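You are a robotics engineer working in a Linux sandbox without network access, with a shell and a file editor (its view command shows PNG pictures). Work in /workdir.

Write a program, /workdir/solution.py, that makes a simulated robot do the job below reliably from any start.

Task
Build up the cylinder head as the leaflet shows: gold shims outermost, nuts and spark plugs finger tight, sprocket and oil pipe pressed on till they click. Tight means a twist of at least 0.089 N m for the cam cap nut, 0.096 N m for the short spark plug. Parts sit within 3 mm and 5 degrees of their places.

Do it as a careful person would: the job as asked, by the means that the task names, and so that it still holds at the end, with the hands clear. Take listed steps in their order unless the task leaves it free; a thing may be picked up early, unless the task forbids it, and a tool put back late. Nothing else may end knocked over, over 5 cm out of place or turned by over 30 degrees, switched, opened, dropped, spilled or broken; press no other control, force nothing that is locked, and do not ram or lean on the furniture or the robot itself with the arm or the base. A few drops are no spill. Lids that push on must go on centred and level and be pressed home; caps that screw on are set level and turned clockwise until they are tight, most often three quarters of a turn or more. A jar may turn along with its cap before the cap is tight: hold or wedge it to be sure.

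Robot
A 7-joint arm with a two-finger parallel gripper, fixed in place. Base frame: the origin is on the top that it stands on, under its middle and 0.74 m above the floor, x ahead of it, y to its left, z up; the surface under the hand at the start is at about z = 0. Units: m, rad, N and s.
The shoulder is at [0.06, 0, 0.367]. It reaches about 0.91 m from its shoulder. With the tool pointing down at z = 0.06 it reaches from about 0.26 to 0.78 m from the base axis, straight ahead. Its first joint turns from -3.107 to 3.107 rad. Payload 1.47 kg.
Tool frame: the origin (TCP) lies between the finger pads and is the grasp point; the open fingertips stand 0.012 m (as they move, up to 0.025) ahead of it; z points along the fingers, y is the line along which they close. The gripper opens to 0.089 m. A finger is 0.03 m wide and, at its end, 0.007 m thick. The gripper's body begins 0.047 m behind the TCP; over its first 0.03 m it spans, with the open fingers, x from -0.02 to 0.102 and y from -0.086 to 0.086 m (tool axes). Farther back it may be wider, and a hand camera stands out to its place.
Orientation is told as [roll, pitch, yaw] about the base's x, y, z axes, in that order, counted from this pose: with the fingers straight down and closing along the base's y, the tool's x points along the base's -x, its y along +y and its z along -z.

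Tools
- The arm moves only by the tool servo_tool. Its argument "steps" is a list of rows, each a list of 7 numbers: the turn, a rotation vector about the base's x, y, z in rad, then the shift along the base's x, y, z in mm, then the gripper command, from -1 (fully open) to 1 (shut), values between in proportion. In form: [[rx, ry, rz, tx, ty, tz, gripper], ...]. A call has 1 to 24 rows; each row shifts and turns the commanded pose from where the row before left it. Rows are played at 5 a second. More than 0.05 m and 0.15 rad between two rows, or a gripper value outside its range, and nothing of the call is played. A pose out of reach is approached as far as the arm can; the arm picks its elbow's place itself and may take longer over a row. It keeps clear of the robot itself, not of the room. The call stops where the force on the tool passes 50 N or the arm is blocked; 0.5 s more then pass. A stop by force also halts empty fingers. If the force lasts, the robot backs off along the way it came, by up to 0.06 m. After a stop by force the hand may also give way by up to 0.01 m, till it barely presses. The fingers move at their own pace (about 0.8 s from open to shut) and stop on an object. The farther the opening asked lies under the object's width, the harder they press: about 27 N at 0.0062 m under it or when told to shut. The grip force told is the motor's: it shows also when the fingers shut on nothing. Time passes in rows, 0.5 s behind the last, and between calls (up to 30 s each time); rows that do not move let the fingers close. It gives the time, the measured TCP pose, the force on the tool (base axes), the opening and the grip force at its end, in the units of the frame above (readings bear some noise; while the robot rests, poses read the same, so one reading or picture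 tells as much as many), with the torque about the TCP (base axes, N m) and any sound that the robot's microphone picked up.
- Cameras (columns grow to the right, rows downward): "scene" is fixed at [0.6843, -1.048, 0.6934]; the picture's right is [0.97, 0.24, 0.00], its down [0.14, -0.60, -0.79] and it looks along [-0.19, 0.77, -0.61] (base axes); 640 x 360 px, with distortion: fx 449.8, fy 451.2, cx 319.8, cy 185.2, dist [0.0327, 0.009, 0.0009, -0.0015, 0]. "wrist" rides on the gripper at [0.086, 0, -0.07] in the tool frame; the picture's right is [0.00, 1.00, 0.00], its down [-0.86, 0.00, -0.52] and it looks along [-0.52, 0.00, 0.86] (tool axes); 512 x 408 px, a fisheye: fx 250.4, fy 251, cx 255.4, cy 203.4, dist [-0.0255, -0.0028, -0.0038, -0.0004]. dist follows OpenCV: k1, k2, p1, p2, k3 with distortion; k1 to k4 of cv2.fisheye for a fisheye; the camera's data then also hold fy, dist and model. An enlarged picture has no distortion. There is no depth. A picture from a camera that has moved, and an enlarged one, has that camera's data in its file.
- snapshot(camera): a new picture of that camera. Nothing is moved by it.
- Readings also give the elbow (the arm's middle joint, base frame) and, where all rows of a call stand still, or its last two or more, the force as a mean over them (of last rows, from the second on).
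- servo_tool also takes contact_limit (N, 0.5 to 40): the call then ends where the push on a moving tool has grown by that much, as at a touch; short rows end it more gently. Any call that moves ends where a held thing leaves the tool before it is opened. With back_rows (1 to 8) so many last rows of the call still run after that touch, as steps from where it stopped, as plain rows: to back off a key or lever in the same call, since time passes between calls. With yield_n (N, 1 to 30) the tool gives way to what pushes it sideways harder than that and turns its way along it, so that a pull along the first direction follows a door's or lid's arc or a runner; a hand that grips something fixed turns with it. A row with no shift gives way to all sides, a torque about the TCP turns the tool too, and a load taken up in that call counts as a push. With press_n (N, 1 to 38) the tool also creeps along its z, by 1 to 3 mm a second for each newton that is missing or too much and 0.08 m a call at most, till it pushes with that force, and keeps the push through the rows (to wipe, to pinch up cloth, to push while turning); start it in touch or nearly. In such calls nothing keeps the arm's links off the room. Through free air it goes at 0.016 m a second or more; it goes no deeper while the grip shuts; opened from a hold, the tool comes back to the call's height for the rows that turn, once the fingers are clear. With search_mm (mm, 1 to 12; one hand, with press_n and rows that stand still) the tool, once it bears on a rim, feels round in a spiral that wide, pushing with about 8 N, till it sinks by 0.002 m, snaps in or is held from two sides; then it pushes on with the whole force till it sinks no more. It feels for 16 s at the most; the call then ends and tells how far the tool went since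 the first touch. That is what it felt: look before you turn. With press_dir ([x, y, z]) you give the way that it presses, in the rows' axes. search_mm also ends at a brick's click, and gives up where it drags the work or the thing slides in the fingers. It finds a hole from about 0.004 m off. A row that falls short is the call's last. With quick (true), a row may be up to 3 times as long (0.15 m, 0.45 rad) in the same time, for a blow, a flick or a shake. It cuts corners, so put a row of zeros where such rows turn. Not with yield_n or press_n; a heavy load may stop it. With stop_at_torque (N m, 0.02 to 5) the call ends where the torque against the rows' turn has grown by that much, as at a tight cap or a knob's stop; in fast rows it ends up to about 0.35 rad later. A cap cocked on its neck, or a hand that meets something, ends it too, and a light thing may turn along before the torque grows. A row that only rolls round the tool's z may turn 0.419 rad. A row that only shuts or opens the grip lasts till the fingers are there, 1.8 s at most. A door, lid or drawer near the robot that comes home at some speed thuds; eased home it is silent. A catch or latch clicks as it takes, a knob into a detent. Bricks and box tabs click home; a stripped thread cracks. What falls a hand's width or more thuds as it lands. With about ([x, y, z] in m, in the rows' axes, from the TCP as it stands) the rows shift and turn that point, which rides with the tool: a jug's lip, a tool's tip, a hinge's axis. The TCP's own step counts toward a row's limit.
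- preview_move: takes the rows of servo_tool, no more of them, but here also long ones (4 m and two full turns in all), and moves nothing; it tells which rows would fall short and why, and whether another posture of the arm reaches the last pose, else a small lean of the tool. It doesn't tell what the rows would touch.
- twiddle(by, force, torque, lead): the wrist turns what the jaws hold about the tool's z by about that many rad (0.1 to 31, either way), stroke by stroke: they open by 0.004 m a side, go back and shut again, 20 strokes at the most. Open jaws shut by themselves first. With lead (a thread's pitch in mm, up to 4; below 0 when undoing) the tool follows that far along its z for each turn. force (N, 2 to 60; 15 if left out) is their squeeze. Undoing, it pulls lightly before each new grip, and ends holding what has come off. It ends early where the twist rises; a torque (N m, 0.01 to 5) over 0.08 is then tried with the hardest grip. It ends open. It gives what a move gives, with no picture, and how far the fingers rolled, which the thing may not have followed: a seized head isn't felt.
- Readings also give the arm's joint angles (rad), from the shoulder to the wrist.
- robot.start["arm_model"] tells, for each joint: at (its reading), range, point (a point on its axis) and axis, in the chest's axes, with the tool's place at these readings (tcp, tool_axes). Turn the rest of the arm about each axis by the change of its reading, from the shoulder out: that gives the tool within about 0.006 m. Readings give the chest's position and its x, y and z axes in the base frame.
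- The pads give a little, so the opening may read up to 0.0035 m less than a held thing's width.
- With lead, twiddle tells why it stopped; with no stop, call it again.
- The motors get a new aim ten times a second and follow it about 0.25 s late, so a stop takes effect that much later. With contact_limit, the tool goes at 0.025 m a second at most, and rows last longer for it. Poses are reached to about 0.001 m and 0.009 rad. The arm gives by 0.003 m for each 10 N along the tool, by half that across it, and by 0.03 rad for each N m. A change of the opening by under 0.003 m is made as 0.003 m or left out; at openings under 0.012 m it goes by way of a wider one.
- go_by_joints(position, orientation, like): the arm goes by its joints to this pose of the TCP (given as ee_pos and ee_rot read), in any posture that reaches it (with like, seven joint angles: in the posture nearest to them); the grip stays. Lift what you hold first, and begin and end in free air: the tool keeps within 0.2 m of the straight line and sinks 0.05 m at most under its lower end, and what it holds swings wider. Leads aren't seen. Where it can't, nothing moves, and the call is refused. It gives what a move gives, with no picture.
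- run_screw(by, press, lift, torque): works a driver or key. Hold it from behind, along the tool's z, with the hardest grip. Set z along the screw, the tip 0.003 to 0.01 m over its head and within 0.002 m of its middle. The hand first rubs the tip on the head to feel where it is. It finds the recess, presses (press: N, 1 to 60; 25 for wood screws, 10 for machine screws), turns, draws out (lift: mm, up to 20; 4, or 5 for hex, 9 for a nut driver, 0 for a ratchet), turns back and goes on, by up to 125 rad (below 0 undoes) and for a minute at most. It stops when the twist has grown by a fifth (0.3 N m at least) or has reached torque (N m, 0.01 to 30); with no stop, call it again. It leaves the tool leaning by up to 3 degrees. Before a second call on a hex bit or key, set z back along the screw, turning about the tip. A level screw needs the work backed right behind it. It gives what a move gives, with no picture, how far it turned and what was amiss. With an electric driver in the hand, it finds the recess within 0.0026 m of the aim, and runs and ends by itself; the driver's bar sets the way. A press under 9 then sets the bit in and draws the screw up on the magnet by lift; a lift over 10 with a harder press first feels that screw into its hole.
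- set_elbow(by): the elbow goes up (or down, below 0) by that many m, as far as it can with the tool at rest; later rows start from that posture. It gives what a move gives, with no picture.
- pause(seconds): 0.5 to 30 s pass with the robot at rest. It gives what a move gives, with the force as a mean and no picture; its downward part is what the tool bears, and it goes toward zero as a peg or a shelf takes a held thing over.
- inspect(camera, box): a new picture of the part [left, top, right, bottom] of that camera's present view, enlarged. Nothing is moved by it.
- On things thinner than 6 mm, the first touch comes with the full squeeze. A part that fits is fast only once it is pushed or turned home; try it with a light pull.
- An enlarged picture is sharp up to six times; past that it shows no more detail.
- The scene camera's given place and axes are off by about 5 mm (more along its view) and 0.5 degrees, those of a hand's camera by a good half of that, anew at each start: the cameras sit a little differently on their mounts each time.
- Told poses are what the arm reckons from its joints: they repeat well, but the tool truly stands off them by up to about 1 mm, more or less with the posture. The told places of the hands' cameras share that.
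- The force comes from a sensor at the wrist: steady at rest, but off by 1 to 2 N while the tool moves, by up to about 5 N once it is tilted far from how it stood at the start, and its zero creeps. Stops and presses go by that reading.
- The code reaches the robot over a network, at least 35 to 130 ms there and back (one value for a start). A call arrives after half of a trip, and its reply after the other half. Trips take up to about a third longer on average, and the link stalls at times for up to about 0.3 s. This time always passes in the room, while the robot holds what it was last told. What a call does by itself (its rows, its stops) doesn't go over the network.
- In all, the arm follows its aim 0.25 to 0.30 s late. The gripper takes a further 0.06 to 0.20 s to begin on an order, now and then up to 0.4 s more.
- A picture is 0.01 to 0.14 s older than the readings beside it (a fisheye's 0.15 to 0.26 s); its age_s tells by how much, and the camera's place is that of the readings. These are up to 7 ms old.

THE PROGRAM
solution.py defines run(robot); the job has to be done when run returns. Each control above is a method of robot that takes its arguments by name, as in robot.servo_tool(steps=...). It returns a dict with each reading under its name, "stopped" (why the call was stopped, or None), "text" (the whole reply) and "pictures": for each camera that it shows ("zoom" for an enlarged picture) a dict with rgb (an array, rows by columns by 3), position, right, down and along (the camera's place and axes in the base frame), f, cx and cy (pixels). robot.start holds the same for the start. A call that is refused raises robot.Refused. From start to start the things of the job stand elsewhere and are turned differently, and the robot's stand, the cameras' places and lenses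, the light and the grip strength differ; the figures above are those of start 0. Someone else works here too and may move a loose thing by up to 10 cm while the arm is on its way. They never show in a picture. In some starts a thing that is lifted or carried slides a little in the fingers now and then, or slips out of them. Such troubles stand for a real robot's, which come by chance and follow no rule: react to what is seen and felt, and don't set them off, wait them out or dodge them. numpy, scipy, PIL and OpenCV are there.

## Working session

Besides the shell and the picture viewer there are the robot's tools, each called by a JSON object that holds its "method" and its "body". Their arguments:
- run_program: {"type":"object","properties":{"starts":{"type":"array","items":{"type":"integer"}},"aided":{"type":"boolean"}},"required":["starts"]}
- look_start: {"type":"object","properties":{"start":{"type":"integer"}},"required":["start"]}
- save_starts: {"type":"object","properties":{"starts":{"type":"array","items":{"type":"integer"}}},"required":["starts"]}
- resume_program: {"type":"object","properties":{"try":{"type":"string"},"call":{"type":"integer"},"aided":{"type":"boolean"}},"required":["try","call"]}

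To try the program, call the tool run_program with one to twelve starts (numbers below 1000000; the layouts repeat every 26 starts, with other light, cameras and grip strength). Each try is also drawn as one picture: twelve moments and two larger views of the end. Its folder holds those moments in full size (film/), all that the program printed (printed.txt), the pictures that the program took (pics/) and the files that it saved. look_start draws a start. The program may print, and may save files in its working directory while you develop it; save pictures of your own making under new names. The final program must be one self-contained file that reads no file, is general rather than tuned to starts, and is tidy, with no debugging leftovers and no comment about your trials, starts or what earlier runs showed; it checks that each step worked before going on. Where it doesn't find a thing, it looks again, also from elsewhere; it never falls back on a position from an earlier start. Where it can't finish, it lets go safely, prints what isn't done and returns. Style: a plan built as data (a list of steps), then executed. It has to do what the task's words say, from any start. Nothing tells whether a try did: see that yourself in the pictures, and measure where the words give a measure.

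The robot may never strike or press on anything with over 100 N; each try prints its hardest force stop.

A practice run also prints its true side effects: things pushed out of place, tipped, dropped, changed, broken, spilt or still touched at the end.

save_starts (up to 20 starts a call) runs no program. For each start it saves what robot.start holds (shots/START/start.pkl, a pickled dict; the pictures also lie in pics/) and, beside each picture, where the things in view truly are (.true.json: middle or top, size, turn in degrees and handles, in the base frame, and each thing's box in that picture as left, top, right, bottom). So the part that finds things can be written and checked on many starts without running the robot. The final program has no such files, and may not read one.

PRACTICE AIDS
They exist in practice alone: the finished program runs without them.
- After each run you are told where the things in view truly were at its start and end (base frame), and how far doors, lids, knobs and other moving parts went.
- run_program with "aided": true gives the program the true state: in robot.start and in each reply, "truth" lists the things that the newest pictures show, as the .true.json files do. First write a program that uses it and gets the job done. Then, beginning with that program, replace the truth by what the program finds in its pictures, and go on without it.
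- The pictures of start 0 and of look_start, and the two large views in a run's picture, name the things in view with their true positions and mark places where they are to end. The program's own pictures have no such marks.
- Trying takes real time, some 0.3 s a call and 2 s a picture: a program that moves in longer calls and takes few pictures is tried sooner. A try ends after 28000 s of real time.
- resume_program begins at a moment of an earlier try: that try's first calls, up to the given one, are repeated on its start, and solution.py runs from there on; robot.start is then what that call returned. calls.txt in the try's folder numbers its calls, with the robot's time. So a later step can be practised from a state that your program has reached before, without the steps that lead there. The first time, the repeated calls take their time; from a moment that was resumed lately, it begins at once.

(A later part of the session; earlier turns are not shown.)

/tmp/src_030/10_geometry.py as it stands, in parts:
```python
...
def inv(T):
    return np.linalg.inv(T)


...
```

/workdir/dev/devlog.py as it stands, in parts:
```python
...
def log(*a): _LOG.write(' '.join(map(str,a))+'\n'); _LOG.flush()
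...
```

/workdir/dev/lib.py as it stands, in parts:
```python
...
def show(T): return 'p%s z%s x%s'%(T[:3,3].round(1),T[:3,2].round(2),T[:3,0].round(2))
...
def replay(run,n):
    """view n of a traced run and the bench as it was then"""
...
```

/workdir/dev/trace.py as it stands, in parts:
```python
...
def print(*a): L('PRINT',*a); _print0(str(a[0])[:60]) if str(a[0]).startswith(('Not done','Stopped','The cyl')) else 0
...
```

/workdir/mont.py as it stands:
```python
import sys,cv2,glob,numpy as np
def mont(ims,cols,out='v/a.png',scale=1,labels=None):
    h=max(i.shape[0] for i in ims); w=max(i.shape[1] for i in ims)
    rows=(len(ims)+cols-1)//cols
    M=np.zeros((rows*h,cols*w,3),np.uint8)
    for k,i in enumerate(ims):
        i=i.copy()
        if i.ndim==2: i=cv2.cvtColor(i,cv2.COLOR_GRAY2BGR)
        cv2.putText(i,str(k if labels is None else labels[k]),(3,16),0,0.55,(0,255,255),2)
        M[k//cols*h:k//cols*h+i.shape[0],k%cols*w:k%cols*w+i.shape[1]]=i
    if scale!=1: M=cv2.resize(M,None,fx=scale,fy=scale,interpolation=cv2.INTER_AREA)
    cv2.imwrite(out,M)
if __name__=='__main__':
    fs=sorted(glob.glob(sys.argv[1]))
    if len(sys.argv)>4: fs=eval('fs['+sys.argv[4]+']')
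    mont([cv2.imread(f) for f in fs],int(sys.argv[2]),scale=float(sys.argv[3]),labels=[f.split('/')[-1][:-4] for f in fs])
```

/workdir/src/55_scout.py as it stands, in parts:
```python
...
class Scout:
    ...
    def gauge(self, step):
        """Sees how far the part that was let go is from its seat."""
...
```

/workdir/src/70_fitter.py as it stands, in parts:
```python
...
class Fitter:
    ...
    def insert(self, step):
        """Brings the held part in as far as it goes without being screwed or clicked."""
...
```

View /workdir/v/a.png

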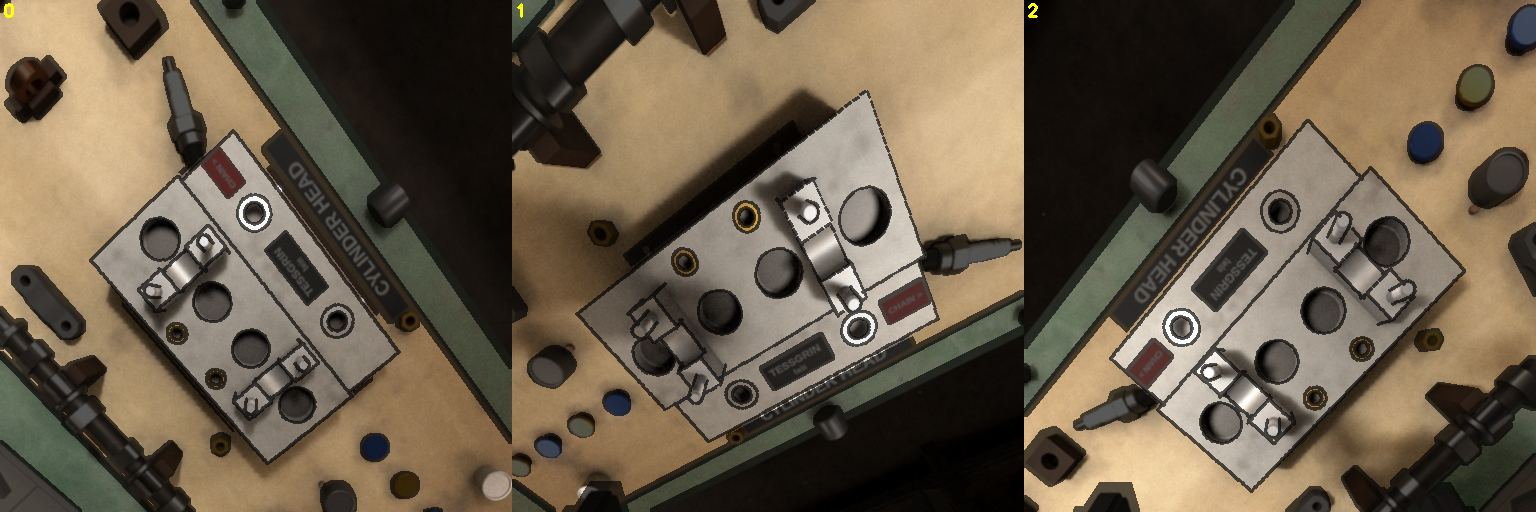

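{"method": "run_program", "body": {"starts": [0,1,3,4], "aided": true}}

```text
start 0: the program ran to its end; ended at 1184 s after 727 calls; force stops 0; side effects: ch nut0 on the floor; ch nut1 on the floor; picture: runs/031_start0/film.png
truly, at the start (base frame, m): bucket tappet middle [0.363, -0.364, 0.027], turned 53.0 degrees; gold valve shim middle [0.485, -0.575, 0.025], turned 90.0 degrees; bucket tappet middle [0.399, -0.431, 0.027], turned -159.0 degrees; blue valve shim middle [0.485, -0.528, 0.025], turned 90.0 degrees; bucket tappet middle [0.6, -0.578, 0.012], turned -180.0 degrees; blue valve shim middle [0.485, -0.434, 0.025], turned 90.0 degrees; bucket tappet middle [0.599, -0.196, 0.012], turned -115.0 degrees; gold valve shim middle [0.485, -0.481, 0.025], turned 90.0 degrees; twin camshaft middle [0.327, -0.251, 0.075], turned -109.0 degrees; cam bearing cap middle [0.32, -0.576, 0.025], turned 58.0 degrees; cam bearing cap middle [0.444, -0.474, 0.025], turned -1.0 degrees; thrust spacer middle [0.455, -0.045, 0.035], turned -180.0 degrees; cam cap nut middle [0.403, -0.584, 0.022], turned 7.0 degrees; cam cap nut middle [0.448, -0.53, 0.022], turned 177.0 degrees; cam cap nut middle [0.36, -0.309, 0.022], turned -101.0 degrees; cam cap nut middle [0.523, -0.399, 0.022], turned -141.0 degrees
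truly, at the end (base frame, m): gold valve shim middle [0.459, -0.347, 0.088], turned -118.0 degrees; bucket tappet middle [0.459, -0.348, 0.075], turned 159.0 degrees; twin camshaft middle [0.459, -0.252, 0.103], turned 3.0 degrees; cam bearing cap middle [0.458, -0.32, 0.113], turned -90.0 degrees; cam bearing cap middle [0.458, -0.22, 0.113], turned -89.0 degrees; thrust spacer middle [0.458, -0.161, 0.102], turned 179.0 degrees; cam cap nut middle [0.436, -0.32, 0.132], turned -35.0 degrees; cam cap nut middle [0.482, -0.32, 0.132], turned 104.0 degrees; cam sprocket middle [0.458, -0.149, 0.103], turned 7.0 degrees; copper oil pipe middle [0.423, -0.27, 0.095], turned 91.0 degrees; short spark plug middle [0.523, -0.32, 0.09], turned -152.0 degrees; short spark plug middle [0.517, -0.18, 0.097], turned -27.0 degrees; finned head casting middle [0.478, -0.27, 0.071], turned 90.0 degrees; cylinder head parts board middle [0.435, -0.27, 0.036], turned 90.0 degrees; cylinder head leaflet middle [0.11, -0.346, 0.133], turned 79.0 degrees
Not done: nut at (50, -23); nut at (50, 23); plug at (50, -6

start 1: the program ran to its end; ended at 1554 s after 939 calls; force stops 0; side effects: ch shim3 on the floor; picture: runs/031_start1/film.png
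truly, at the start (base frame, m): bucket tappet middle [0.395, -0.503, 0.027], turned -99.0 degrees; gold valve shim middle [0.485, -0.575, 0.025], turned 90.0 degrees; bucket tappet middle [0.369, -0.332, 0.027], turned 49.0 degrees; blue valve shim middle [0.485, -0.528, 0.025], turned 90.0 degrees; bucket tappet middle [0.299, -0.379, 0.027], turned -2.0 degrees; blue valve shim middle [0.485, -0.434, 0.025], turned 90.0 degrees; bucket tappet middle [0.583, -0.269, 0.027], turned 125.0 degrees; gold valve shim middle [0.485, -0.481, 0.025], turned 90.0 degrees; twin camshaft middle [0.327, -0.251, 0.075], turned -79.0 degrees; cam bearing cap middle [0.44, -0.428, 0.025], turned -4.0 degrees; cam bearing cap middle [0.313, -0.45, 0.025], turned 8.0 degrees; thrust spacer middle [0.455, -0.045, 0.035], turned -180.0 degrees; cam cap nut middle [0.399, -0.621, 0.007], turned -153.0 degrees; cam cap nut middle [0.438, -0.604, 0.022], turned -146.0 degrees; cam cap nut middle [0.365, -0.402, 0.022], turned 87.0 degrees; cam cap nut middle [0.593, -0.15, 0.007], turned 89.0 degrees
truly, at the end (base frame, m): bucket tappet middle [0.458, -0.192, 0.075], turned -23.0 degrees; bucket tappet middle [0.458, -0.348, 0.075], turned -47.0 degrees; bucket tappet middle [0.458, -0.292, 0.075], turned 20.0 degrees; bucket tappet middle [0.458, -0.248, 0.075], turned -116.0 degrees; twin camshaft middle [0.458, -0.252, 0.103], turned 0.0 degrees; cam bearing cap middle [0.459, -0.22, 0.113], turned -90.0 degrees; cam bearing cap middle [0.458, -0.32, 0.113], turned -90.0 degrees; thrust spacer middle [0.459, -0.161, 0.102], turned -180.0 degrees; cam cap nut middle [0.435, -0.22, 0.132], turned -171.0 degrees; cam cap nut middle [0.481, -0.32, 0.132], turned 114.0 degrees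; cam cap nut middle [0.435, -0.32, 0.132], turned -81.0 degrees; cam cap nut middle [0.481, -0.22, 0.132], turned -86.0 degrees; cam sprocket middle [0.458, -0.149, 0.103], turned -180.0 degrees; copper oil pipe middle [0.423, -0.27, 0.095], turned 89.0 degrees; short spark plug middle [0.522, -0.22, 0.09], turned -155.0 degrees; short spark plug middle [0.522, -0.32, 0.09], turned -155.0 degrees
Not done: gold shim at (78, 0)

start 3: the program ran to its end; ended at 1330 s after 820 calls; force stops 0; side effects: none; picture: runs/031_start3/film.png
truly, at the start (base frame, m): bucket tappet middle [0.357, -0.443, 0.027], turned 150.0 degrees; gold valve shim middle [0.485, -0.575, 0.025], turned 90.0 degrees; bucket tappet middle [0.347, -0.636, 0.013], turned 180.0 degrees; blue valve shim middle [0.485, -0.528, 0.025], turned 90.0 degrees; bucket tappet middle [0.605, -0.289, 0.012], turned -154.0 degrees; blue valve shim middle [0.485, -0.434, 0.025], turned 90.0 degrees; bucket tappet middle [0.364, -0.325, 0.027], turned 75.0 degrees; gold valve shim middle [0.485, -0.481, 0.025], turned 90.0 degrees; twin camshaft middle [0.327, -0.251, 0.075], turned -77.0 degrees; cam bearing cap middle [0.605, -0.533, 0.017], turned 38.0 degrees; cam bearing cap middle [0.6, -0.397, 0.02], turned -111.0 degrees; thrust spacer middle [0.455, -0.045, 0.035], turned -180.0 degrees; cam cap nut middle [0.388, -0.602, 0.022], turned 44.0 degrees; cam cap nut middle [0.404, -0.546, 0.022], turned 57.0 degrees; cam cap nut middle [0.572, -0.224, 0.022], turned 95.0 degrees; cam cap nut middle [0.291, -0.12, 0.022], turned -38.0 degrees
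truly, at the end (base frame, m): bucket tappet middle [0.458, -0.348, 0.075], turned 117.0 degrees; bucket tappet middle [0.458, -0.292, 0.075], turned 86.0 degrees; twin camshaft middle [0.458, -0.252, 0.103], turned 0.0 degrees; cam bearing cap middle [0.458, -0.219, 0.113], turned 90.0 degrees; cam bearing cap middle [0.458, -0.32, 0.113], turned -90.0 degrees; thrust spacer middle [0.458, -0.161, 0.102], turned -1.0 degrees; cam cap nut middle [0.481, -0.22, 0.132], turned -67.0 degrees; cam cap nut middle [0.435, -0.32, 0.132], turned -85.0 degrees; cam cap nut middle [0.435, -0.22, 0.132], turned -171.0 degrees; cam cap nut middle [0.481, -0.32, 0.132], turned 174.0 degrees; cam sprocket middle [0.458, -0.149, 0.103], turned -1.0 degrees; copper oil pipe middle [0.423, -0.27, 0.095], turned 90.0 degrees; short spark plug middle [0.522, -0.32, 0.09], turned 160.0 degrees; short spark plug middle [0.522, -0.22, 0.09], turned -5.0 degrees; finned head casting middle [0.478, -0.27, 0.071], turned 90.0 degrees; cylinder head parts board middle [0.435, -0.27, 0.036], turned 90.0 degrees
The cylinder head is built up.

start 4: the program ran to its end; ended at 1708 s after 969 calls; force stops 0; side effects: none; picture: runs/031_start4/film.png
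truly, at the start (base frame, m): bucket tappet middle [0.651, 0.262, 0.012], turned 166.0 degrees; gold valve shim middle [0.535, 0.025, 0.025], turned 90.0 degrees; bucket tappet middle [0.352, 0.223, 0.027], turned -157.0 degrees; blue valve shim middle [0.535, 0.072, 0.025], turned 90.0 degrees; bucket tappet middle [0.417, 0.361, 0.027], turned -21.0 degrees; blue valve shim middle [0.535, 0.166, 0.025], turned 90.0 degrees; bucket tappet middle [0.413, 0.248, 0.027], turned -91.0 degrees; gold valve shim middle [0.535, 0.119, 0.025], turned 90.0 degrees; twin camshaft middle [0.377, 0.349, 0.075], turned -124.0 degrees; cam bearing cap middle [0.33, 0.004, 0.02], turned -123.0 degrees; cam bearing cap middle [0.395, 0.157, 0.025], turned -4.0 degrees; thrust spacer middle [0.505, 0.555, 0.035], turned -180.0 degrees; cam cap nut middle [0.504, 0.067, 0.022], turned 168.0 degrees; cam cap nut middle [0.475, 0.072, 0.022], turned 90.0 degrees; cam cap nut middle [0.354, 0.142, 0.022], turned 24.0 degrees; cam cap nut middle [0.351, 0.11, 0.022], turned -85.0 degrees
truly, at the end (base frame, m): bucket tappet middle [0.508, 0.252, 0.075], turned 92.0 degrees; gold valve shim middle [0.508, 0.252, 0.088], turned -178.0 degrees; bucket tappet middle [0.508, 0.308, 0.075], turned 36.0 degrees; blue valve shim middle [0.508, 0.309, 0.088], turned -21.0 degrees; bucket tappet middle [0.508, 0.352, 0.075], turned -78.0 degrees; blue valve shim middle [0.508, 0.353, 0.088], turned -1.0 degrees; bucket tappet middle [0.263, 0.378, 0.013], turned -167.0 degrees; twin camshaft middle [0.508, 0.348, 0.103], turned 0.0 degrees; cam bearing cap middle [0.509, 0.28, 0.113], turned -90.0 degrees; cam bearing cap middle [0.508, 0.38, 0.113], turned 90.0 degrees; thrust spacer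 middle [0.508, 0.439, 0.102], turned -180.0 degrees; cam cap nut middle [0.485, 0.28, 0.132], turned 99.0 degrees; cam cap nut middle [0.485, 0.38, 0.132], turned 9.0 degrees; cam cap nut middle [0.531, 0.38, 0.132], turned -96.0 degrees; cam cap nut middle [0.531, 0.28, 0.132], turned 114.0 degrees; cam sprocket middle [0.508, 0.451, 0.103], turned 0.0 degrees
Not done: tappet at (78, 0); gold shim at (78, 0); plug at (
```

```bash
cd /workdir; cat > dev/dl.sh <<'E'
#!/bin/sh
grep "DROP\|SEARCH\|PRINT\|FAILED\|gauge.*LOST\|left the\|Trace\|Error\|END\|stock\|hardest\|heard: [tc]\|DOWN" /workdir/runs/$1/log.txt | grep -v "dropped on purpose" | sed 's/the commanded pose is now the measured one//' | cut -c1-${2:-200}
E
chmod +x dev/dl.sh; for s in 0 1; do echo == $s; dev/dl.sh 031_start$s; done
```

```text
== 0
  39.0 stock cap(-204,15,24 z1.0) cap(-306,139,24 z1.0) tapp(-309,-141,12 z1.0) plug(199,139,22 z-0.0) nut(-260,11,21 z1.0) nut(-128,-63,21 z1.0) plug(343,-11,24 z0.1) tapp(-161,59,27 z1.0) nut(-313,5
  74.9 PLAN tappet at (-78, 0) (-309.8,-139.9,12.2)z1.00 DOWN c2.4 w27 29/0 o35 > 20/0 o37 at (-361.4,214.6,40.8) 4s
 119.8 DROP tappet at (-78, 0) at (-77.6,-0.0,104.1) w0.0
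 259.1 DROP blue shim at (-22, 0) at (-22.5,0.6,154.4) w0.0
 284.2 SEARCH blue shim True (-54.0,-4.6,99.9)z-0.76 pics 55 0.29/0.84(-54.0,-4.6,99.9) 0.29/0.83(-54.0,-4.6,99.9) 0.29/0.84(-54.0,-4.6,99.9)  TRUE-est(0.7,0.5,0.1) t40 24s
 284.2   gauge views 0 best 0.88 head 0.79/0.82/0.63/0.77/0.81/0.74/0.81 LOST
 284.2 PRINT blue shim at (-22, 0): it is not on its seat
 362.5 DROP gold shim at (78, 0) at (76.9,1.0,113.4) w0.0
 413.5 DROP cap at (-50, 0) at (-49.7,0.8,150.1) w0.0
 439.5 SEARCH cap False (-50.0,0.0,136.5)z1.00 pics 86 -0.01/0.42(-48.0,4.3,74.8) -0.01/0.34(-48.4,7.9,76.1) -0.01/0.48(66.8,8.8,76.7)  TRUE-est(-77.1,44.2,-111.5) t0 71s
 477.1 stock cap(-204,15,24 z1.0) plug(199,139,22 z-0.0) nut(-260,11,21 z1.0) nut(-128,-63,21 z1.0) plug(343,-11,24 z0.1) nut(-313,55,21 z1.0) nut(-39,98,21 z1.0) cap(-128,43,24 z1.0) shims ['g', 'b',
 477.1   gauge views 0 best 0.91 head 0.78/0.89/0.64/0.79/0.81/0.70/0.83 LOST
 477.1 PRINT cap at (-50, 0): it is not on its seat
 552.4 DROP cap at (50, 0) at (50.7,-0.1,169.1) w0.0
 585.9    said ['heard: thud, thud'] at (-51.3,-24.7,182.1) F (0.2,-0.2,-0.1) w0.0
 585.9 DROP nut at (-50, -23) at (-50.4,-23.6,161.5) w0.0
 609.8 SEARCH nut False (-50.0,-23.0,133.5)z1.00 pics 111 0.03/0.54(96.5,1.6,103.1) 0.02/0.40(-33.8,10.0,91.9) 0.02/0.45(-24.8,0.7,105.9)  TRUE-est(-78.6,-40.8,-111.5) t0 38s
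 636.3 stock plug(199,139,22 z-0.0) nut(-260,11,21 z1.0) nut(-128,-63,21 z1.0) plug(343,-11,24 z0.1) nut(-39,98,21 z1.0) shims ['g', 'b', 'g', 'b'] 0s
 656.8 stock plug(199,139,22 z-0.0) nut(-260,11,21 z1.0) nut(-128,-63,21 z1.0) plug(343,-11,24 z0.1) nut(-39,98,21 z1.0) nut(241,106,21 z1.0) shims ['g', 'b', 'g', 'b'] 3s
 656.8   gauge views 0 best 0.73 head 0.86/0.81/0.73/0.78/0.81/0.68/0.83 LOST
 656.8 PRINT nut at (-50, -23): it is not on its seat
 674.5 stock plug(199,139,22 z-0.0) nut(-260,11,21 z1.0) nut(-128,-63,21 z1.0) plug(343,-11,24 z0.1) nut(-39,98,21 z1.0) shims ['g', 'b', 'g', 'b'] 1s
 682.8 PLAN nut at (-50, -23) (-38.1,97.4,21.6)z1.00 DOWN c3.7 w15 -10/0 o25 > -9/0 o25 at (-158.8,143.6,47.6) 3s
 769.4    said ['heard: thud, thud'] at (-52.0,21.1,180.7) F (-0.1,0.0,-0.4) w0.0
 769.4 DROP nut at (-50, 23) at (-50.0,22.5,158.7) w0.0
 794.7 SEARCH nut False (-50.0,23.0,133.5)z1.00 pics 150 0.06/0.57(111.8,0.7,103.1) 0.05/0.46(25.7,10.7,85.8) 0.04/0.52(-0.9,7.1,79.1)  TRUE-est(0.6,-45.2,-1.5) t0 31s
 820.0 stock plug(199,139,22 z-0.0) plug(343,-11,24 z0.1) nut(-165,140,21 z1.0) shims ['g', 'b', 'g', 'b'] 1s
 839.6 stock plug(199,139,22 z-0.0) plug(343,-11,24 z0.1) nut(-165,140,21 z1.0) shims ['g', 'b', 'g', 'b'] 3s
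 839.6   gauge views 0 best 0.76 head 0.75/0.81/0.69/0.76/0.82/0.60/0.83 LOST
 839.6 PRINT nut at (-50, 23): it is not on its seat
 878.7 FAILED nut at (50, -23) dev: none left
 878.7 FAILED nut at (50, 23) dev: none left
1011.9 DROP plug at (-50, -64) at (-50.2,-64.0,122.5) w6.0
1046.8 PLAN plug at (50, -64) (199.6,138.5,25.7)z-0.00 DOWN c1.2 w12 0/0 o22 > 0/0 o22 at (410.5,-61.0,30.0) 9s
1101.6 DROP plug at (50, -64) at (49.6,-62.4,154.8) w0.0
1129.3 SEARCH plug False (50.0,-64.0,96.2)z1.00 pics 210 0.24/0.55(90.2,-58.9,98.8) 0.24/0.55(90.2,-58.9,98.8) 0.06/0.37(89.5,-58.1,98.1)  26s
1150.5 stock nut(7,68,21 z-0.0) shims ['g', 'b', 'g', 'b'] 1s
1172.0 stock  shims ['g', 'b', 'g', 'b'] 11s
1172.0   gauge views 0 best 0.56 head 0.87/0.80/0.82/0.72/0.76/0.56/0.79 LOST
1172.0 PRINT plug at (50, -64): it is not on its seat
1172.0 FAILED plug at (50, -64) dev: none left
1184.1 PRINT Not done: nut at (50, -23); nut at (50, 23); plug at (50, -64)
1184.1 END real 1480s
== 1
  40.1 stock cap(-180,144,24 z1.0) cap(-158,17,24 z1.0) nut(-132,92,21 z1.0) tapp(-62,88,27 z1.0) tapp(-233,62,26 z1.0) plug(306,-142,8 z-0.1) nut(-351,58,6 z-0.0) plug(189,-125,25 z0.0) tapp(-109,159
  92.1    said ['heard: thud'] at (-71.1,39.4,185.1) F (-0.1,-0.1,-0.1) w35.6
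  93.3 DROP tappet at (-78, 0) at (-71.2,40.0,157.0) w0.0
 109.0 SEARCH tappet False (-71.2,40.0,157.0)z1.00 pics 21 0.03/0.50(-54.5,24.4,78.3) 0.02/0.56(-57.8,-7.3,73.1) 0.02/0.61(-58.1,-23.4,72.6)  TRUE-est(1.7,64.6,-130.0) t0 32s
 130.8 stock cap(-180,144,24 z1.0) cap(-158,17,24 z1.0) nut(-132,92,21 z1.0) tapp(-233,62,26 z1.0) plug(306,-142,8 z-0.1) nut(-351,58,6 z-0.0) plug(189,-125,25 z0.0) tapp(-109,159,26 z1.0) nut(-334,19
 191.8 DROP tappet at (-22, 0) at (-21.7,-0.1,110.7) w0.0
 216.8 SEARCH tappet True (-23.1,1.7,81.6)z0.97 pics 38 0.37/0.79(-23.0,1.8,81.7) 0.28/0.66(-23.1,1.7,81.6) 0.27/0.64(-23.3,2.4,80.5)  TRUE-est(1.6,1.0,0.4) t16 31s
 216.8   gauge views 0 best 0.87 head 0.78/0.88/0.81/0.86/0.88/0.83/0.87 LOST
 216.8 PRINT tappet at (-22, 0): it is not on its seat
 290.6 stock cap(-180,144,24 z1.0) cap(-158,17,24 z1.0) nut(-132,92,21 z1.0) plug(306,-142,8 z-0.1) nut(-351,58,6 z-0.0) plug(189,-125,25 z0.0) nut(-334,19,21 z1.0) nut(119,-134,6 z-0.0) tapp(1,-125,2
 290.6 PRINT tappet at (22, 0): it is not as it was
 348.3    said ['heard: thud'] at (-4.1,27.8,183.5) F (0.3,-0.2,-0.2) w35.6
 349.8 DROP tappet at (78, 0) at (-3.9,28.1,156.0) w0.0
 365.1 SEARCH tappet False (-3.9,28.1,156.0)z1.00 pics 69 0.03/0.35(46.8,16.4,86.5) 0.02/0.48(-53.7,24.1,79.9) 0.02/0.62(-57.8,22.1,72.0)  TRUE-est(-17.5,-27.4,-81.0) t0 23s
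 382.8 stock cap(-180,144,24 z1.0) cap(-158,17,24 z1.0) plug(306,-142,8 z-0.1) nut(-351,58,6 z-0.0) plug(189,-125,25 z0.0) nut(-334,19,21 z1.0) nut(119,-134,6 z-0.0) tapp(-115,85,27 z1.0) shims ['g', 
 494.7 DROP blue shim at (22, 0) at (-34.0,-7.8,155.3) w0.0
 517.1 SEARCH blue shim False (-34.0,-7.8,155.3)z1.00 pics 94 0.04/0.57(42.0,-17.1,72.5) 0.03/0.55(44.0,31.3,76.7) 0.03/0.99(77.7,-0.4,83.5)  TRUE-est(12.5,8.5,-67.3) t0 21s
 529.7 stock cap(-180,144,24 z1.0) cap(-158,17,24 z1.0) plug(306,-142,8 z-0.1) nut(-351,58,6 z-0.0) plug(189,-125,25 z0.0) nut(-334,19,21 z1.0) nut(119,-134,6 z-0.0) nut(-135,95,21 z1.0) blue(-155,-4,
 586.9    said ['heard: thud, thud'] at (-40.6,-10.6,177.5) F (-0.5,0.2,-0.3) w0.0
 586.9 DROP gold shim at (78, 0) at (-40.8,-11.2,155.0) w0.0
 604.1 SEARCH gold shim False (-40.8,-11.2,155.0)z1.00 pics 109 0.05/0.70(-51.4,31.6,75.1) 0.03/0.51(44.4,37.1,77.4) 0.03/0.47(-52.9,30.8,81.9)  TRUE-est(19.3,11.9,-67.0) t0 18s
 616.6 stock cap(-180,144,24 z1.0) cap(-158,17,24 z1.0) plug(306,-142,8 z-0.1) nut(-351,58,6 z-0.0) plug(189,-125,25 z0.0) nut(-334,19,21 z1.0) nut(119,-134,6 z-0.0) nut(-135,95,21 z1.0) shims ['g', '
 637.6 stock cap(-180,144,24 z1.0) cap(-158,17,24 z1.0) plug(306,-142,8 z-0.1) nut(-351,58,6 z-0.0) plug(189,-125,25 z0.0) nut(-334,19,21 z1.0) nut(119,-134,6 z-0.0) nut(-135,95,21 z1.0) shims ['g', '
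 637.6 FAILED gold shim at (78, 0) dev: none left
 687.1 DROP cap at (-50, 0) at (-50.2,-0.5,168.0) w0.0
 712.7 DROP cap at (50, 0) at (18.9,7.6,154.0) w0.0
 729.0 SEARCH cap True (23.0,35.7,86.4)z-1.00 pics 139 0.51/0.90(23.0,35.7,86.4) 0.51/0.90(23.0,35.7,86.4) 0.49/0.90(23.0,35.6,86.4)  TRUE-est(0.5,0.1,0.6) t180 70s
 729.0 PLAN cap at (50, 0) (23.0,35.7,86.4)z-1.00 DOWN c10.4 w64 -9/0 o69 > 59/0 o74 at (423.7,-48.6,29.2) 3s
 799.8 PLAN cap at (50, 0) (420.1,-55.2,8.8)z0.00 DOWN c2.8 w64 -9/0 o74 > 60/0 o74 at (427.5,-32.5,25.8) 2s
 930.3 PLAN nut at (50, -23) (119.6,-135.2,6.4)z-0.00 DOWN c3.7 w15 0/0 o25 > 61/0 o25 at (-165.0,-85.9,42.0) 3s
 965.3 PLAN nut at (50, -23) (-351.5,59.3,6.3)z0.00 DOWN c8.7 w15 19/0 o25 > 19/0 o25 at (130.3,105.3,45.0) 3s
1024.4 DROP nut at (50, -23) at (50.8,-25.2,148.6) w0.0
1053.5 PLAN nut at (50, 23) (134.9,109.6,21.0)z0.00 DOWN c4.3 w15 0/0 o25 > 61/0 o25 at (-165.0,-85.9,42.0) 3s
1111.5 PRINT nut at (50, 23): it does not catch the thread
1135.9 PLAN nut at (50, 23) (-165.7,138.9,21.4)z-1.00 DOWN c10.1 w15 -10/0 o25 > 52/0 o25 at (429.1,59.1,32.0) 4s
1181.6 PLAN nut at (50, 23) (424.4,53.1,5.9)z-0.00 DOWN c3.7 w15 0/0 o25 > 61/0 o25 at (-165.0,-85.9,42.0) 4s
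1357.4 DROP oil pipe at (0, 35) at (1.5,34.5,125.0) w0.0
1404.4 PLAN plug at (-50, -64) (305.6,-143.0,10.2)z-0.00 DOWN c2.3 w12 0/15 o20 > 0/0 o22 at (-178.3,108.6,48.0) 10s
1526.8 DROP plug at (50, -64) at (50.9,-65.0,126.9) w0.0
1554.2 PRINT Not done: gold shim at (78, 0)
1554.2 END real 1893s
```

```bash
cd /workdir; for s in 3 4; do echo == $s; dev/dl.sh 031_start$s; done
```

```text
== 3
  38.5 stock cap(-262,-147,17 z0.9) cap(-127,-142,19 z0.9) nut(-276,53,21 z1.0) nut(-332,69,21 z1.0) tapp(-55,94,27 z1.0) tapp(-173,100,27 z1.0) plug(154,-31,24 z-0.0) tapp(-366,109,13 z-0.0) tapp(-18
 128.7 stock cap(-262,-147,17 z0.9) cap(-127,-142,19 z0.9) nut(-276,53,21 z1.0) nut(-332,69,21 z1.0) plug(154,-31,24 z-0.0) tapp(-366,109,13 z-0.0) tapp(-18,-147,11 z1.0) nut(148,167,21 z1.0) plug(139
 128.7 PRINT tappet at (-22, 0): it is not as it was
 158.1 DROP tappet at (-22, 0) at (-21.8,-1.3,117.2) w0.0
 185.3 SEARCH tappet True (-22.2,1.8,82.3)z0.98 pics 35 0.31/0.78(-22.1,1.7,82.3) 0.24/0.69(-22.2,1.8,82.3) 0.22/0.63(-22.5,2.4,80.9)  TRUE-est(-0.6,-1.5,-0.3) t14 30s
 185.3   gauge views 0 best 0.88 head 0.82/0.90/0.82/0.84/0.86/0.85/0.86 LOST
 185.3 PRINT tappet at (-22, 0): it is not on its seat
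 266.0 PLAN tappet at (78, 0) (-366.6,110.2,13.5)z-0.00 DOWN c3.3 w27 0/0 o37 > 61/0 o37 at (-167.7,-74.9,46.8) 8s
 317.6    said ['heard: thud'] at (-28.1,-34.7,185.1) F (0.2,0.1,0.4) w35.7
 319.0 DROP tappet at (78, 0) at (-27.7,-34.2,156.2) w0.0
 335.7 SEARCH tappet False (-27.7,-34.2,156.2)z1.00 pics 63 0.03/0.51(-55.1,25.0,77.6) 0.02/0.39(47.0,12.7,86.2) 0.02/0.52(-58.2,-23.2,72.8)  TRUE-est(4.9,33.5,-81.2) t0 25s
 352.3 stock cap(-262,-147,17 z0.9) cap(-127,-142,19 z0.9) nut(-276,53,21 z1.0) nut(-332,69,21 z1.0) plug(154,-31,24 z-0.0) nut(148,167,21 z1.0) plug(139,-98,24 z0.0) nut(46,-113,21 z1.0) tapp(-175,-5
 366.7 PLAN tappet at (78, 0) (-175.9,-51.6,28.4)z-0.00 DOWN c3.2 w27 0/0 o35 > 61/0 o37 at (-168.4,-72.3,48.2) 7s
 501.6 DROP blue shim at (22, 0) at (21.8,0.5,129.5) w0.0
 527.0 SEARCH blue shim True (1.3,-3.3,84.2)z-0.84 pics 93 0.27/0.86(1.3,-3.3,84.2) 0.27/0.87(1.3,-3.3,84.2) 0.27/0.87(1.3,-3.3,84.2)  TRUE-est(-1.0,-0.3,-0.2) t33 16s
 527.0   gauge views 0 best 0.93 head 0.80/0.81/0.85/0.82/0.85/0.82/0.84 LOST
 527.0 PRINT blue shim at (22, 0): it is not on its seat
 581.3 DROP gold shim at (78, 0) at (44.5,-3.2,155.3) w0.0
 601.1 SEARCH gold shim True (24.1,-25.8,78.7)z1.00 pics 109 0.26/0.84(24.1,-25.8,78.7) 0.25/0.84(24.3,-26.4,79.4) 0.24/0.86(24.0,-26.5,79.0)  TRUE-est(-0.7,-0.7,0.3) t0 18s
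 601.1 PRINT gold shim at (78, 0): there is no way to take the gold shim
 645.1 SEARCH gold shim True (24.0,-25.9,78.6)z1.00 pics 113 0.27/0.87(24.0,-25.9,78.6) 0.26/0.86(24.0,-25.9,78.6) 0.25/0.86(24.0,-26.5,78.9)  TRUE-est(-0.7,-0.6,0.4) t0 28s
 757.9 DROP cap at (-50, 0) at (-50.8,-0.4,165.6) w0.0
 815.4 DROP nut at (-50, -23) at (-49.7,-23.9,164.6) w0.0
 861.7 DROP nut at (-50, 23) at (-51.3,23.8,159.8) w0.0
 889.4 PLAN nut at (50, -23) (46.4,-113.9,21.4)z1.00 DOWN c1.4 w13 9/0 o23 > 10/0 o23 at (421.4,137.6,28.8) 2s
 976.8    said ['heard: thud'] at (49.4,23.1,170.6) F (-0.0,1.2,0.7) w22.4
 978.0 DROP nut at (50, 23) at (49.8,23.5,146.1) w0.0
1004.5 SEARCH nut False (50.0,23.0,133.5)z1.00 pics 178 0.03/0.46(97.5,-2.9,103.5) 0.03/0.52(-1.5,6.7,78.9) 0.02/0.51(-1.7,7.0,78.5)  TRUE-est(-0.7,-46.4,-1.5) t0 29s
1029.7 stock plug(-202,119,25 z0.0) plug(139,-98,24 z0.0) nut(202,60,21 z1.0) shims ['g', 'b', 'g', 'b'] 1s
1029.7   gauge views 0 best 0.71 head 0.89/0.78/0.85/0.86/0.85/0.77/0.85 LOST
1029.7 PRINT nut at (50, 23): it is not on its seat
1198.9 DROP plug at (-50, -64) at (-49.2,-62.9,126.3) w0.0
1244.2    said ['heard: thud'] at (46.0,-62.5,235.1) F (0.3,0.4,0.7) w19.2
1245.4 DROP plug at (50, -64) at (31.7,-50.6,204.8) w0.0
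1262.4 SEARCH plug True (25.1,-67.7,69.8)z0.01 pics 223 0.14/0.61(25.1,-67.7,69.8) 0.14/0.62(25.1,-67.7,69.9) 0.14/0.61(25.0,-67.6,69.9)  30s
1329.7 PRINT The cylinder head is built up.
1329.7 END real 1709s
== 4
  40.1 stock cap(-327,177,16 z0.9) cap(-172,112,24 z1.0) tapp(30,90,26 z1.0) tapp(-67,-143,11 z1.0) plug(163,93,24 z0.0) nut(-262,3,21 z1.0) nut(-257,32,21 z1.0) nut(-187,153,21 z1.0) tapp(-81,94,26 z
 141.6 DROP tappet at (-22, 0) at (-20.4,-1.2,102.2) w0.0
 160.9 SEARCH tappet True (-24.4,-0.2,80.3)z0.99 pics 28 0.28/0.69(-24.2,-0.1,80.1) 0.27/0.70(-24.6,-0.2,80.5) 0.25/0.64(-24.4,-0.2,80.3)  TRUE-est(1.0,-0.4,1.7) t13 26s
 160.9   gauge views 0 best 0.87 head 0.76/0.82/0.84/0.88/0.82/0.83/0.83 LOST
 160.9 PRINT tappet at (-22, 0): it is not on its seat
 228.9    said ['heard: thud'] at (-23.0,40.3,164.8) F (-0.1,0.1,0.2) w35.5
 230.1 DROP tappet at (22, 0) at (-23.8,40.5,136.9) w0.0
 249.0 SEARCH tappet False (-23.8,40.5,136.9)z1.00 pics 44 0.03/0.55(-54.0,-14.0,77.8) 0.01/0.48(-52.6,-11.4,85.6) 0.01/0.49(47.2,17.6,83.1)  TRUE-est(1.4,-41.1,-61.9) t0 30s
 268.6 stock cap(-327,177,16 z0.9) cap(-172,112,24 z1.0) tapp(30,90,26 z1.0) plug(163,93,24 z0.0) nut(-262,3,21 z1.0) nut(-257,32,21 z1.0) nut(-187,153,21 z1.0) nut(-220,156,21 z1.0) shims ['g', 'b', 
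 290.1 stock cap(-327,177,16 z0.9) cap(-172,112,24 z1.0) tapp(30,90,26 z1.0) plug(163,93,24 z0.0) nut(-262,3,21 z1.0) nut(-257,32,21 z1.0) nut(-187,153,21 z1.0) nut(-220,156,21 z1.0) plug(259,-115,25 
 335.5 FAILED tappet at (78, 0) dev: none left
 354.6 DROP gold shim at (-78, 0) at (-78.4,0.1,104.3) w0.0
 377.6 DROP blue shim at (-22, 0) at (-21.8,-0.6,119.5) w0.0
 401.9 DROP blue shim at (22, 0) at (-12.4,-4.8,154.7) w0.0
 416.6 SEARCH blue shim True (4.1,9.0,83.3)z0.75 pics 75 0.32/0.87(4.1,9.0,83.3) 0.32/0.87(4.1,9.0,83.3) 0.32/0.87(4.1,9.0,83.3)  TRUE-est(-0.5,-0.6,-0.3) t42 20s
 416.6 PLAN blue shim at (22, 0) (4.1,9.0,83.3)z0.75 DOWN c3.2 w22 20/9 o27 > 0/0 o32 at (-177.2,-110.6,44.0) 5s
 487.4 DROP gold shim at (78, 0) at (77.5,0.6,103.4) w0.0
 512.5 SEARCH gold shim False (78.0,0.0,89.5)z1.00 pics 91 0.03/0.77(21.8,0.0,89.3) 0.02/0.43(-48.3,-11.2,94.0) 0.02/0.85(22.5,-0.6,87.6)  TRUE-est(0.6,-0.6,-24.5) t0 18s
 524.4 stock cap(-327,177,16 z0.9) cap(-172,112,24 z1.0) plug(163,93,24 z0.0) nut(-262,3,21 z1.0) nut(-257,32,21 z1.0) nut(-187,153,21 z1.0) nut(-220,156,21 z1.0) plug(259,-115,25 z0.0) shims ['g', 'b
 542.8 stock cap(-327,177,16 z0.9) cap(-172,112,24 z1.0) plug(163,93,24 z0.0) nut(-262,3,21 z1.0) nut(-257,32,21 z1.0) nut(-187,153,21 z1.0) nut(-220,156,21 z1.0) plug(259,-115,25 z0.0) shims ['g', 'b
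 542.8   gauge views 0 best 0.98 head 0.80/0.84/0.87/0.89/0.81/0.80/0.82 LOST
 542.8 PRINT gold shim at (78, 0): it is not on its seat
 542.8 FAILED gold shim at (78, 0) dev: none left
 592.9    said ['heard: thud'] at (-91.4,38.4,153.0) F (0.0,0.0,0.3) w73.2
 594.7 DROP cap at (-50, 0) at (-91.4,37.6,139.4) w0.0
 607.9 SEARCH cap False (-91.4,37.6,139.4)z1.00 pics 120 0.02/0.53(-8.7,6.1,72.0) 0.01/0.47(3.9,2.9,94.6) 0.01/0.38(4.1,4.1,93.2)  TRUE-est(-27.0,24.8,-114.4) t0 76s
 648.8 stock cap(-327,177,16 z0.9) plug(163,93,24 z0.0) nut(-262,3,21 z1.0) nut(-257,32,21 z1.0) nut(-187,153,21 z1.0) nut(-220,156,21 z1.0) plug(259,-115,25 z0.0) cap(-118,61,31 z1.0) gold(-135,49,21
 659.3 PLAN cap at (-50, 0) (-118.1,62.1,24.6)z1.00 DOWN c2.5 w64 1/0 o74 > 1/0 o74 at (-421.7,58.7,24.9) 19s
 694.1 PRINT cap at (-50, 0): the fingers did not get it
 738.8 PLAN cap at (50, 0) (-107.5,63.8,24.6)z1.00 DOWN c5.9 w18 41/0 o57 > 31/0 o62 at (-140.8,133.9,55.0) 20s
 772.0 PRINT cap at (50, 0): the fingers did not get it
 779.8 PLAN cap at (50, 0) (-105.1,62.4,24.2)z1.00 DOWN c6.1 w64 -12/0 o68 > -2/0 o74 at (-407.9,204.3,28.8) 19s
 812.2    said ['stopped in row 4: the held thing left the tool; '] at (-123.2,84.1,127.9) F (0.6,0.2,0.1) w22.8
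 812.2 PRINT cap at (50, 0): it slipped out of the fingers
 831.2 SEARCH cap False (-122.4,68.6,113.1)z1.00 pics 146 0.01/0.47(3.3,3.0,94.7) 0.01/0.39(4.1,4.1,93.4) 0.01/0.47(3.3,3.0,94.8)  TRUE-est(11.0,23.8,-89.1) t90 69s
 868.3 stock plug(163,93,24 z0.0) nut(-262,3,21 z1.0) nut(-257,32,21 z1.0) nut(-187,153,21 z1.0) nut(-220,156,21 z1.0) plug(259,-115,25 z0.0) cap(-111,92,23 z0.0) shims ['g', 'b', 'b'] 4s
 883.5 PLAN cap at (50, 0) (-111.7,92.7,24.0)z-0.00 DOWN c8.5 w16 15/0 o30 > 15/0 o30 at (-413.3,-0.2,29.1) 8s
 916.7 PLAN cap at (50, 0) (-419.0,-25.4,8.3)z0.00 DOWN c2.8 w64 -9/0 o74 > 60/0 o74 at (-427.5,-17.5,25.8) 2s
1025.8    said ['heard: thud'] at (-50.4,25.4,169.1) F (-0.2,-0.1,0.2) w22.3
1027.0 DROP nut at (-50, 23) at (-50.5,23.8,148.6) w0.0
1047.8 SEARCH nut False (-50.0,23.0,133.5)z1.00 pics 180 0.06/0.52(110.0,-0.0,102.7) 0.03/0.48(94.9,-1.3,105.1) 0.02/0.44(94.9,-1.6,104.6)  TRUE-est(-0.4,-46.6,-1.5) t0 30s
1074.0 stock plug(163,93,24 z0.0) nut(-262,3,21 z1.0) nut(-257,32,21 z1.0) plug(259,-115,25 z0.0) nut(-105,77,21 z1.0) shims ['g', 'b', 'b'] 1s
1074.0   gauge views 0 best 0.73 head 0.84/0.89/0.79/0.87/0.80/0.81/0.82 LOST
1074.0 PRINT nut at (-50, 23): it is not on its seat
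1083.0 PLAN nut at (-50, 23) (-104.6,74.9,21.8)z1.00 DOWN c1.5 w13 10/0 o23 > 10/0 o23 at (-182.5,-90.8,44.6) 2s
1157.5 DROP nut at (50, -23) at (5.6,-14.6,171.1) w0.0
1176.4 SEARCH nut True (-49.6,5.4,128.2)z1.00 pics 205 0.52/0.80(-49.6,5.4,128.2) 0.52/0.80(-49.6,5.4,128.2) 0.52/0.81(-49.6,5.3,128.2)  TRUE-est(0.2,-1.0,0.8) t0 33s
1176.4 PLAN nut at (50, -23) (-49.6,5.4,128.2)z1.00 DOWN c2.0 w13 -2/0 o22 > -2/0 o24 at (-285.0,-105.2,44.6) 43s
1372.6 DROP oil pipe at (0, 35) at (0.7,34.7,117.9) w0.0
1418.9 PLAN plug at (-50, -64) (163.6,93.0,25.7)z0.03 DOWN c1.2 w12 1/0 o22 > 0/0 o22 at (-425.6,-90.9,30.0) 10s
1458.4 PLAN plug at (-50, -64) (259.7,-116.1,25.4)z-0.00 DOWN c4.6 w13 27/0 o51 > 17/0 o53 at (-426.3,97.2,36.8) 12s
1480.2    said ['stopped in row 3: the held thing left the tool; '] at (229.0,-124.2,87.0) F (-0.1,-1.1,0.5) w0.0
1480.2 PRINT plug at (-50, -64): it slipped out of the fingers
1488.5 stock plug(-421,-78,10 z-0.0) plug(254,-169,10 z-0.4) shims ['g', 'b', 'b'] 2s
1495.8 PRINT plug at (-50, -64): there is no way to take the plug
1509.0 PLAN plug at (-50, -64) (256.7,-170.1,5.1)z-0.36 DOWN c4.7 w13 32/0 o30 > 44/0 o30 at (-393.7,85.1,39.6) 24s
1581.4 DROP plug at (-50, -64) at (-50.2,-63.6,131.3) w0.0
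1602.3 SEARCH plug False (-50.0,-64.0,96.2)z1.00 pics 265 0.11/0.66(-7.4,-63.4,69.8) 0.01/0.57(11.8,2.5,104.6) 0.00/0.43(-0.6,6.0,75.9)  28s
1625.0 stock plug(-429,77,10 z0.0) shims ['g', 'b', 'b'] 1s
1644.2 stock plug(-429,77,10 z0.0) tapp(73,60,28 z0.0) plug(-22,68,25 z0.1) shims ['g', 'b', 'b'] 13s
1644.2   gauge views 0 best 0.68 head 0.73/0.79/0.85/0.85/0.68/0.76/0.78 LOST
1644.2 PRINT plug at (-50, -64): it is not on its seat
1670.3 stock plug(-429,77,10 z0.0) tapp(73,60,28 z0.0) shims ['g', 'b', 'b'] 1s
1706.2 FAILED plug at (-50, -64) too many tries came to nothing
1706.2 FAILED plug at (50, -64) dev: none left
1707.7 PRINT Not done: tappet at (78, 0); gold shim at (78, 0); plug at (-50, -64); plug at (50, -64)
1707.7 END real 2220s
```

```bash
cd /workdir; awk '$1>640 && $1<885' runs/031_start4/log.txt | grep -v "route\|verify" | cut -c1-190; ls runs/031_start4/ov | sed -n '125,150p' | tr '\n' ' '; python3 - <<'E'
import sys; sys.path.insert(0,'dev')
from lib import *
v,b=replay('031_start4',50); print(show(inv(b.head)@b.leaflet))
E
```

```text
 641.1   unwind 2.63 0.50 -1.98 2.43 0.41 0.78 0.55
 645.8   unwound 0.65 -0.08 -0.02 2.07 -0.01 1.14 0.80 4.7s
 648.8 stock cap(-327,177,16 z0.9) plug(163,93,24 z0.0) nut(-262,3,21 z1.0) nut(-257,32,21 z1.0) nut(-187,153,21 z1.0) nut(-220,156,21 z1.0) plug(259,-115,25 z0.0) cap(-118,61,31 z1.0) gold(
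 659.3 examine cap True (-118.1,62.1,24.6)z1.00 moved (-0.6,0.3,-7.3) ev 98 176 79 80 58 55 es 56/0.52 251/0.96 30/0.47 125/0.67 -9/0.38 -5/0.39  TRUE-est(-0.3,0.2,0.4) t0
 659.3 ASIDE cap at (-50, 0) (-118.1,62.1,24.6)z1.00 c2.5 w64 1/0 to (-421.7,58.7,24.9)
 659.3 PLAN cap at (-50, 0) (-118.1,62.1,24.6)z1.00 DOWN c2.5 w64 1/0 o74 > 1/0 o74 at (-421.7,58.7,24.9) 19s
 686.8   track True 0.95 len326 moved (-0.2,1.3,-0.1)  TRUE-est(-0.2,-1.1,0.5) t0
 694.1 PRINT cap at (-50, 0): the fingers did not get it
 701.2 examine cap True (-327.4,177.1,17.8)z0.94 moved (0.6,-0.1,0.9) ev 159 149 103 26 3 -1 es 133/0.69 146/0.72 142/0.70 -27/0.34 -65/0.26 -87/0.22  TRUE-est(1.0,0.2,2.2) t20
 701.2 PLAN cap at (-50, 0) (-327.4,177.1,17.8)z0.94 seat c1.1 w18 9/-1 o28 > -9/0 o28 at (-50.0,-36.5,131.5) 2s
 708.6   track True 0.48 len278 moved (-0.2,0.4,0.0)  TRUE-est(1.2,-0.1,2.2) t20
 712.9   grip w18.0 0.86 dhand(-1.8,0.3,-0.4) (-0.0,0.6,0.2)  TRUE-est(-1.0,-1.8,2.0) t20
 717.6   seat 0.93/0.94 slid (0.4,0.0,-0.3) dhand(0.1,-0.0,0.1) (-0.0,0.0,0.0) head 0.74 (-0.9,-0.8,-0.2) off (1.4,1.1,38.6)  TRUE-est(0.2,-2.0,2.1) t1
 718.8   seat 0.84/0.85 slid (0.3,0.0,-0.2) dhand(0.0,0.0,0.0) (-0.0,0.0,0.0) head 0.67 (-0.5,-0.8,-0.2) off (0.3,-0.5,26.9)  TRUE-est(-0.2,-2.3,1.8) t1
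 721.6    said ['stopped in row 5: TOUCH'] at (-50.0,-39.6,151.7) F (0.0,-0.1,0.6) w18.0
 722.9    said ['stopped in row 3: TOUCH'] at (-49.9,-40.1,151.6) F (0.3,-0.3,0.4) w18.0
 722.9   push False gap 22.2 aside 0.8 F (0.3,-0.3,0.4)
 725.7   seat 0.80/0.87 slid (0.3,0.1,-0.4) dhand(-0.0,0.0,-0.1) (0.0,-0.1,0.0) head 0.65 (-0.8,-0.8,-0.2) off (0.1,1.8,37.5)  TRUE-est(0.4,-2.6,2.2) t1
 726.9   seat 0.79/0.84 slid (0.1,0.1,-0.2) dhand(-0.0,0.0,-0.1) (0.0,-0.1,0.0) head 0.69 (-0.7,-0.4,-0.2) off (0.1,1.4,27.6)  TRUE-est(0.3,-2.6,2.1) t1
 730.8   push True gap -0.8 aside 1.8 F (0.3,1.6,0.5)
 733.0   gauge views 1 best 0.86 head 0.81 gap -0.1 aside 0.2  TRUE-est(-0.2,-0.6,0.6) t0
 738.8 examine cap True (-107.5,63.8,24.6)z1.00 moved (-0.3,10.7,0.0) ev -121 114 40 52 29 6 es -141/0.08 171/0.93 -17/0.34 -5/0.39 -39/0.30 -39/0.27  TRUE-est(0.1,-0.4,0.4) t0
 738.8 ASIDE cap at (50, 0) (-107.5,63.8,24.6)z1.00 c5.9 w18 41/0 to (-140.8,133.9,55.0)
 738.8 PLAN cap at (50, 0) (-107.5,63.8,24.6)z1.00 DOWN c5.9 w18 41/0 o57 > 31/0 o62 at (-140.8,133.9,55.0) 20s
 764.2   track True 0.98 len346 moved (0.1,0.5,-0.1)  TRUE-est(0.0,-0.9,0.5) t0
 769.3   grip w29.3 0.22 dhand(0.0,0.0,0.0) (0.0,0.0,0.0)  TRUE-est(-1.4,-4.2,0.5) t0
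 772.0 PRINT cap at (50, 0): the fingers did not get it
 773.5    said ['out of reach, approached as far as the arm can: row 1'] at (-163.6,118.0,53.7) F (1.1,-0.2,0.8) w57.6
 779.8 examine cap True (-105.1,62.4,24.2)z1.00 moved (1.9,2.4,-0.3) ev 161 159 88 63 85 95 es 194/0.95 194/0.95 100/0.70 -3/0.39 77/0.62 126/0.79  TRUE-est(-0.3,-1.0,0.8) t0
 779.8 ASIDE cap at (50, 0) (-105.1,62.4,24.2)z1.00 c6.1 w64 -12/0 to (-407.9,204.3,28.8)
 779.8 PLAN cap at (50, 0) (-105.1,62.4,24.2)z1.00 DOWN c6.1 w64 -12/0 o68 > -2/0 o74 at (-407.9,204.3,28.8) 19s
 804.7   track True 0.89 len345 moved (0.5,0.8,-0.1)  TRUE-est(-0.8,-1.8,0.9) t0
 809.6   grip w61.6 0.90 dhand(-1.2,1.4,0.3) (-0.2,-0.1,0.5)  TRUE-est(-1.1,0.0,0.9) t0
 812.2    said ['stopped in row 4: the held thing left the tool; the commanded pose is now the measured one'] at (-123.2,84.1,127.9) F (0.6,0.2,0.1) w22.8
 812.2   set down 
 812.2 PRINT cap at (50, 0): it slipped out of the fingers
 831.2 SEARCH cap False (-122.4,68.6,113.1)z1.00 pics 146 0.01/0.47(3.3,3.0,94.7) 0.01/0.39(4.1,4.1,93.4) 0.01/0.47(3.3,3.0,94.8)  TRUE-est(11.0,23.8,-89.1) t90 69s
 868.3 stock plug(163,93,24 z0.0) nut(-262,3,21 z1.0) nut(-257,32,21 z1.0) nut(-187,153,21 z1.0) nut(-220,156,21 z1.0) plug(259,-115,25 z0.0) cap(-111,92,23 z0.0) shims ['g', 'b', 'b'] 4s
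 875.5   unwind 2.63 -0.40 -2.14 2.24 -0.21 0.89 0.89
 880.3   unwound 0.59 -0.08 -0.04 2.08 -0.00 1.14 0.79 4.8s
 883.5 examine cap True (-111.7,92.7,24.0)z-0.00 moved (-0.3,0.1,-0.0) ev 165 166 34 86 34 50 es 212/0.86 212/0.86 -33/0.33 90/0.60 -14/0.37 20/0.44  TRUE-est(0.3,-0.4,0.0) t90
 883.5 ASIDE cap at (50, 0) (-111.7,92.7,24.0)z-0.00 c8.5 w16 15/0 to (-413.3,-0.2,29.1)
 883.5 PLAN cap at (50, 0) (-111.7,92.7,24.0)z-0.00 DOWN c8.5 w16 15/0 o30 > 15/0 o30 at (-413.3,-0.2,29.1) 8s
128_track.jpg 129_examine.jpg 130_examine.jpg 131_track.jpg 132_grip.jpg 133_seat.jpg 134_seat.jpg 135_seat.jpg 136_seat.jpg 137_gauge.jpg 138_examine.jpg 139_examine.jpg 140_track.jpg 141_grip.jpg 142_examine.jpg 143_examine.jpg 144_track.jpg 145_grip.jpg 146_search.jpg 147_search.jpg 148_search.jpg 149_search.jpg 150_stock.jpg 151_stock.jpg 152_examine.jpg 153_examine.jpg p[ 65.3 262.6   3.8] z[-0.01  0.03  1.  ] x[0.97 0.23 0.  ]
```

```bash
cd /workdir; python3 - <<'E'
import cv2,glob
from mont import mont
d='runs/031_start4/ov/'
fs=[glob.glob(d+'%03d*'%n)[0] for n in (127,128,139,141,145,266)]
mont([cv2.imread(f) for f in fs],3,scale=0.85,labels=['']*6)
E
```

```text
(no output)
```

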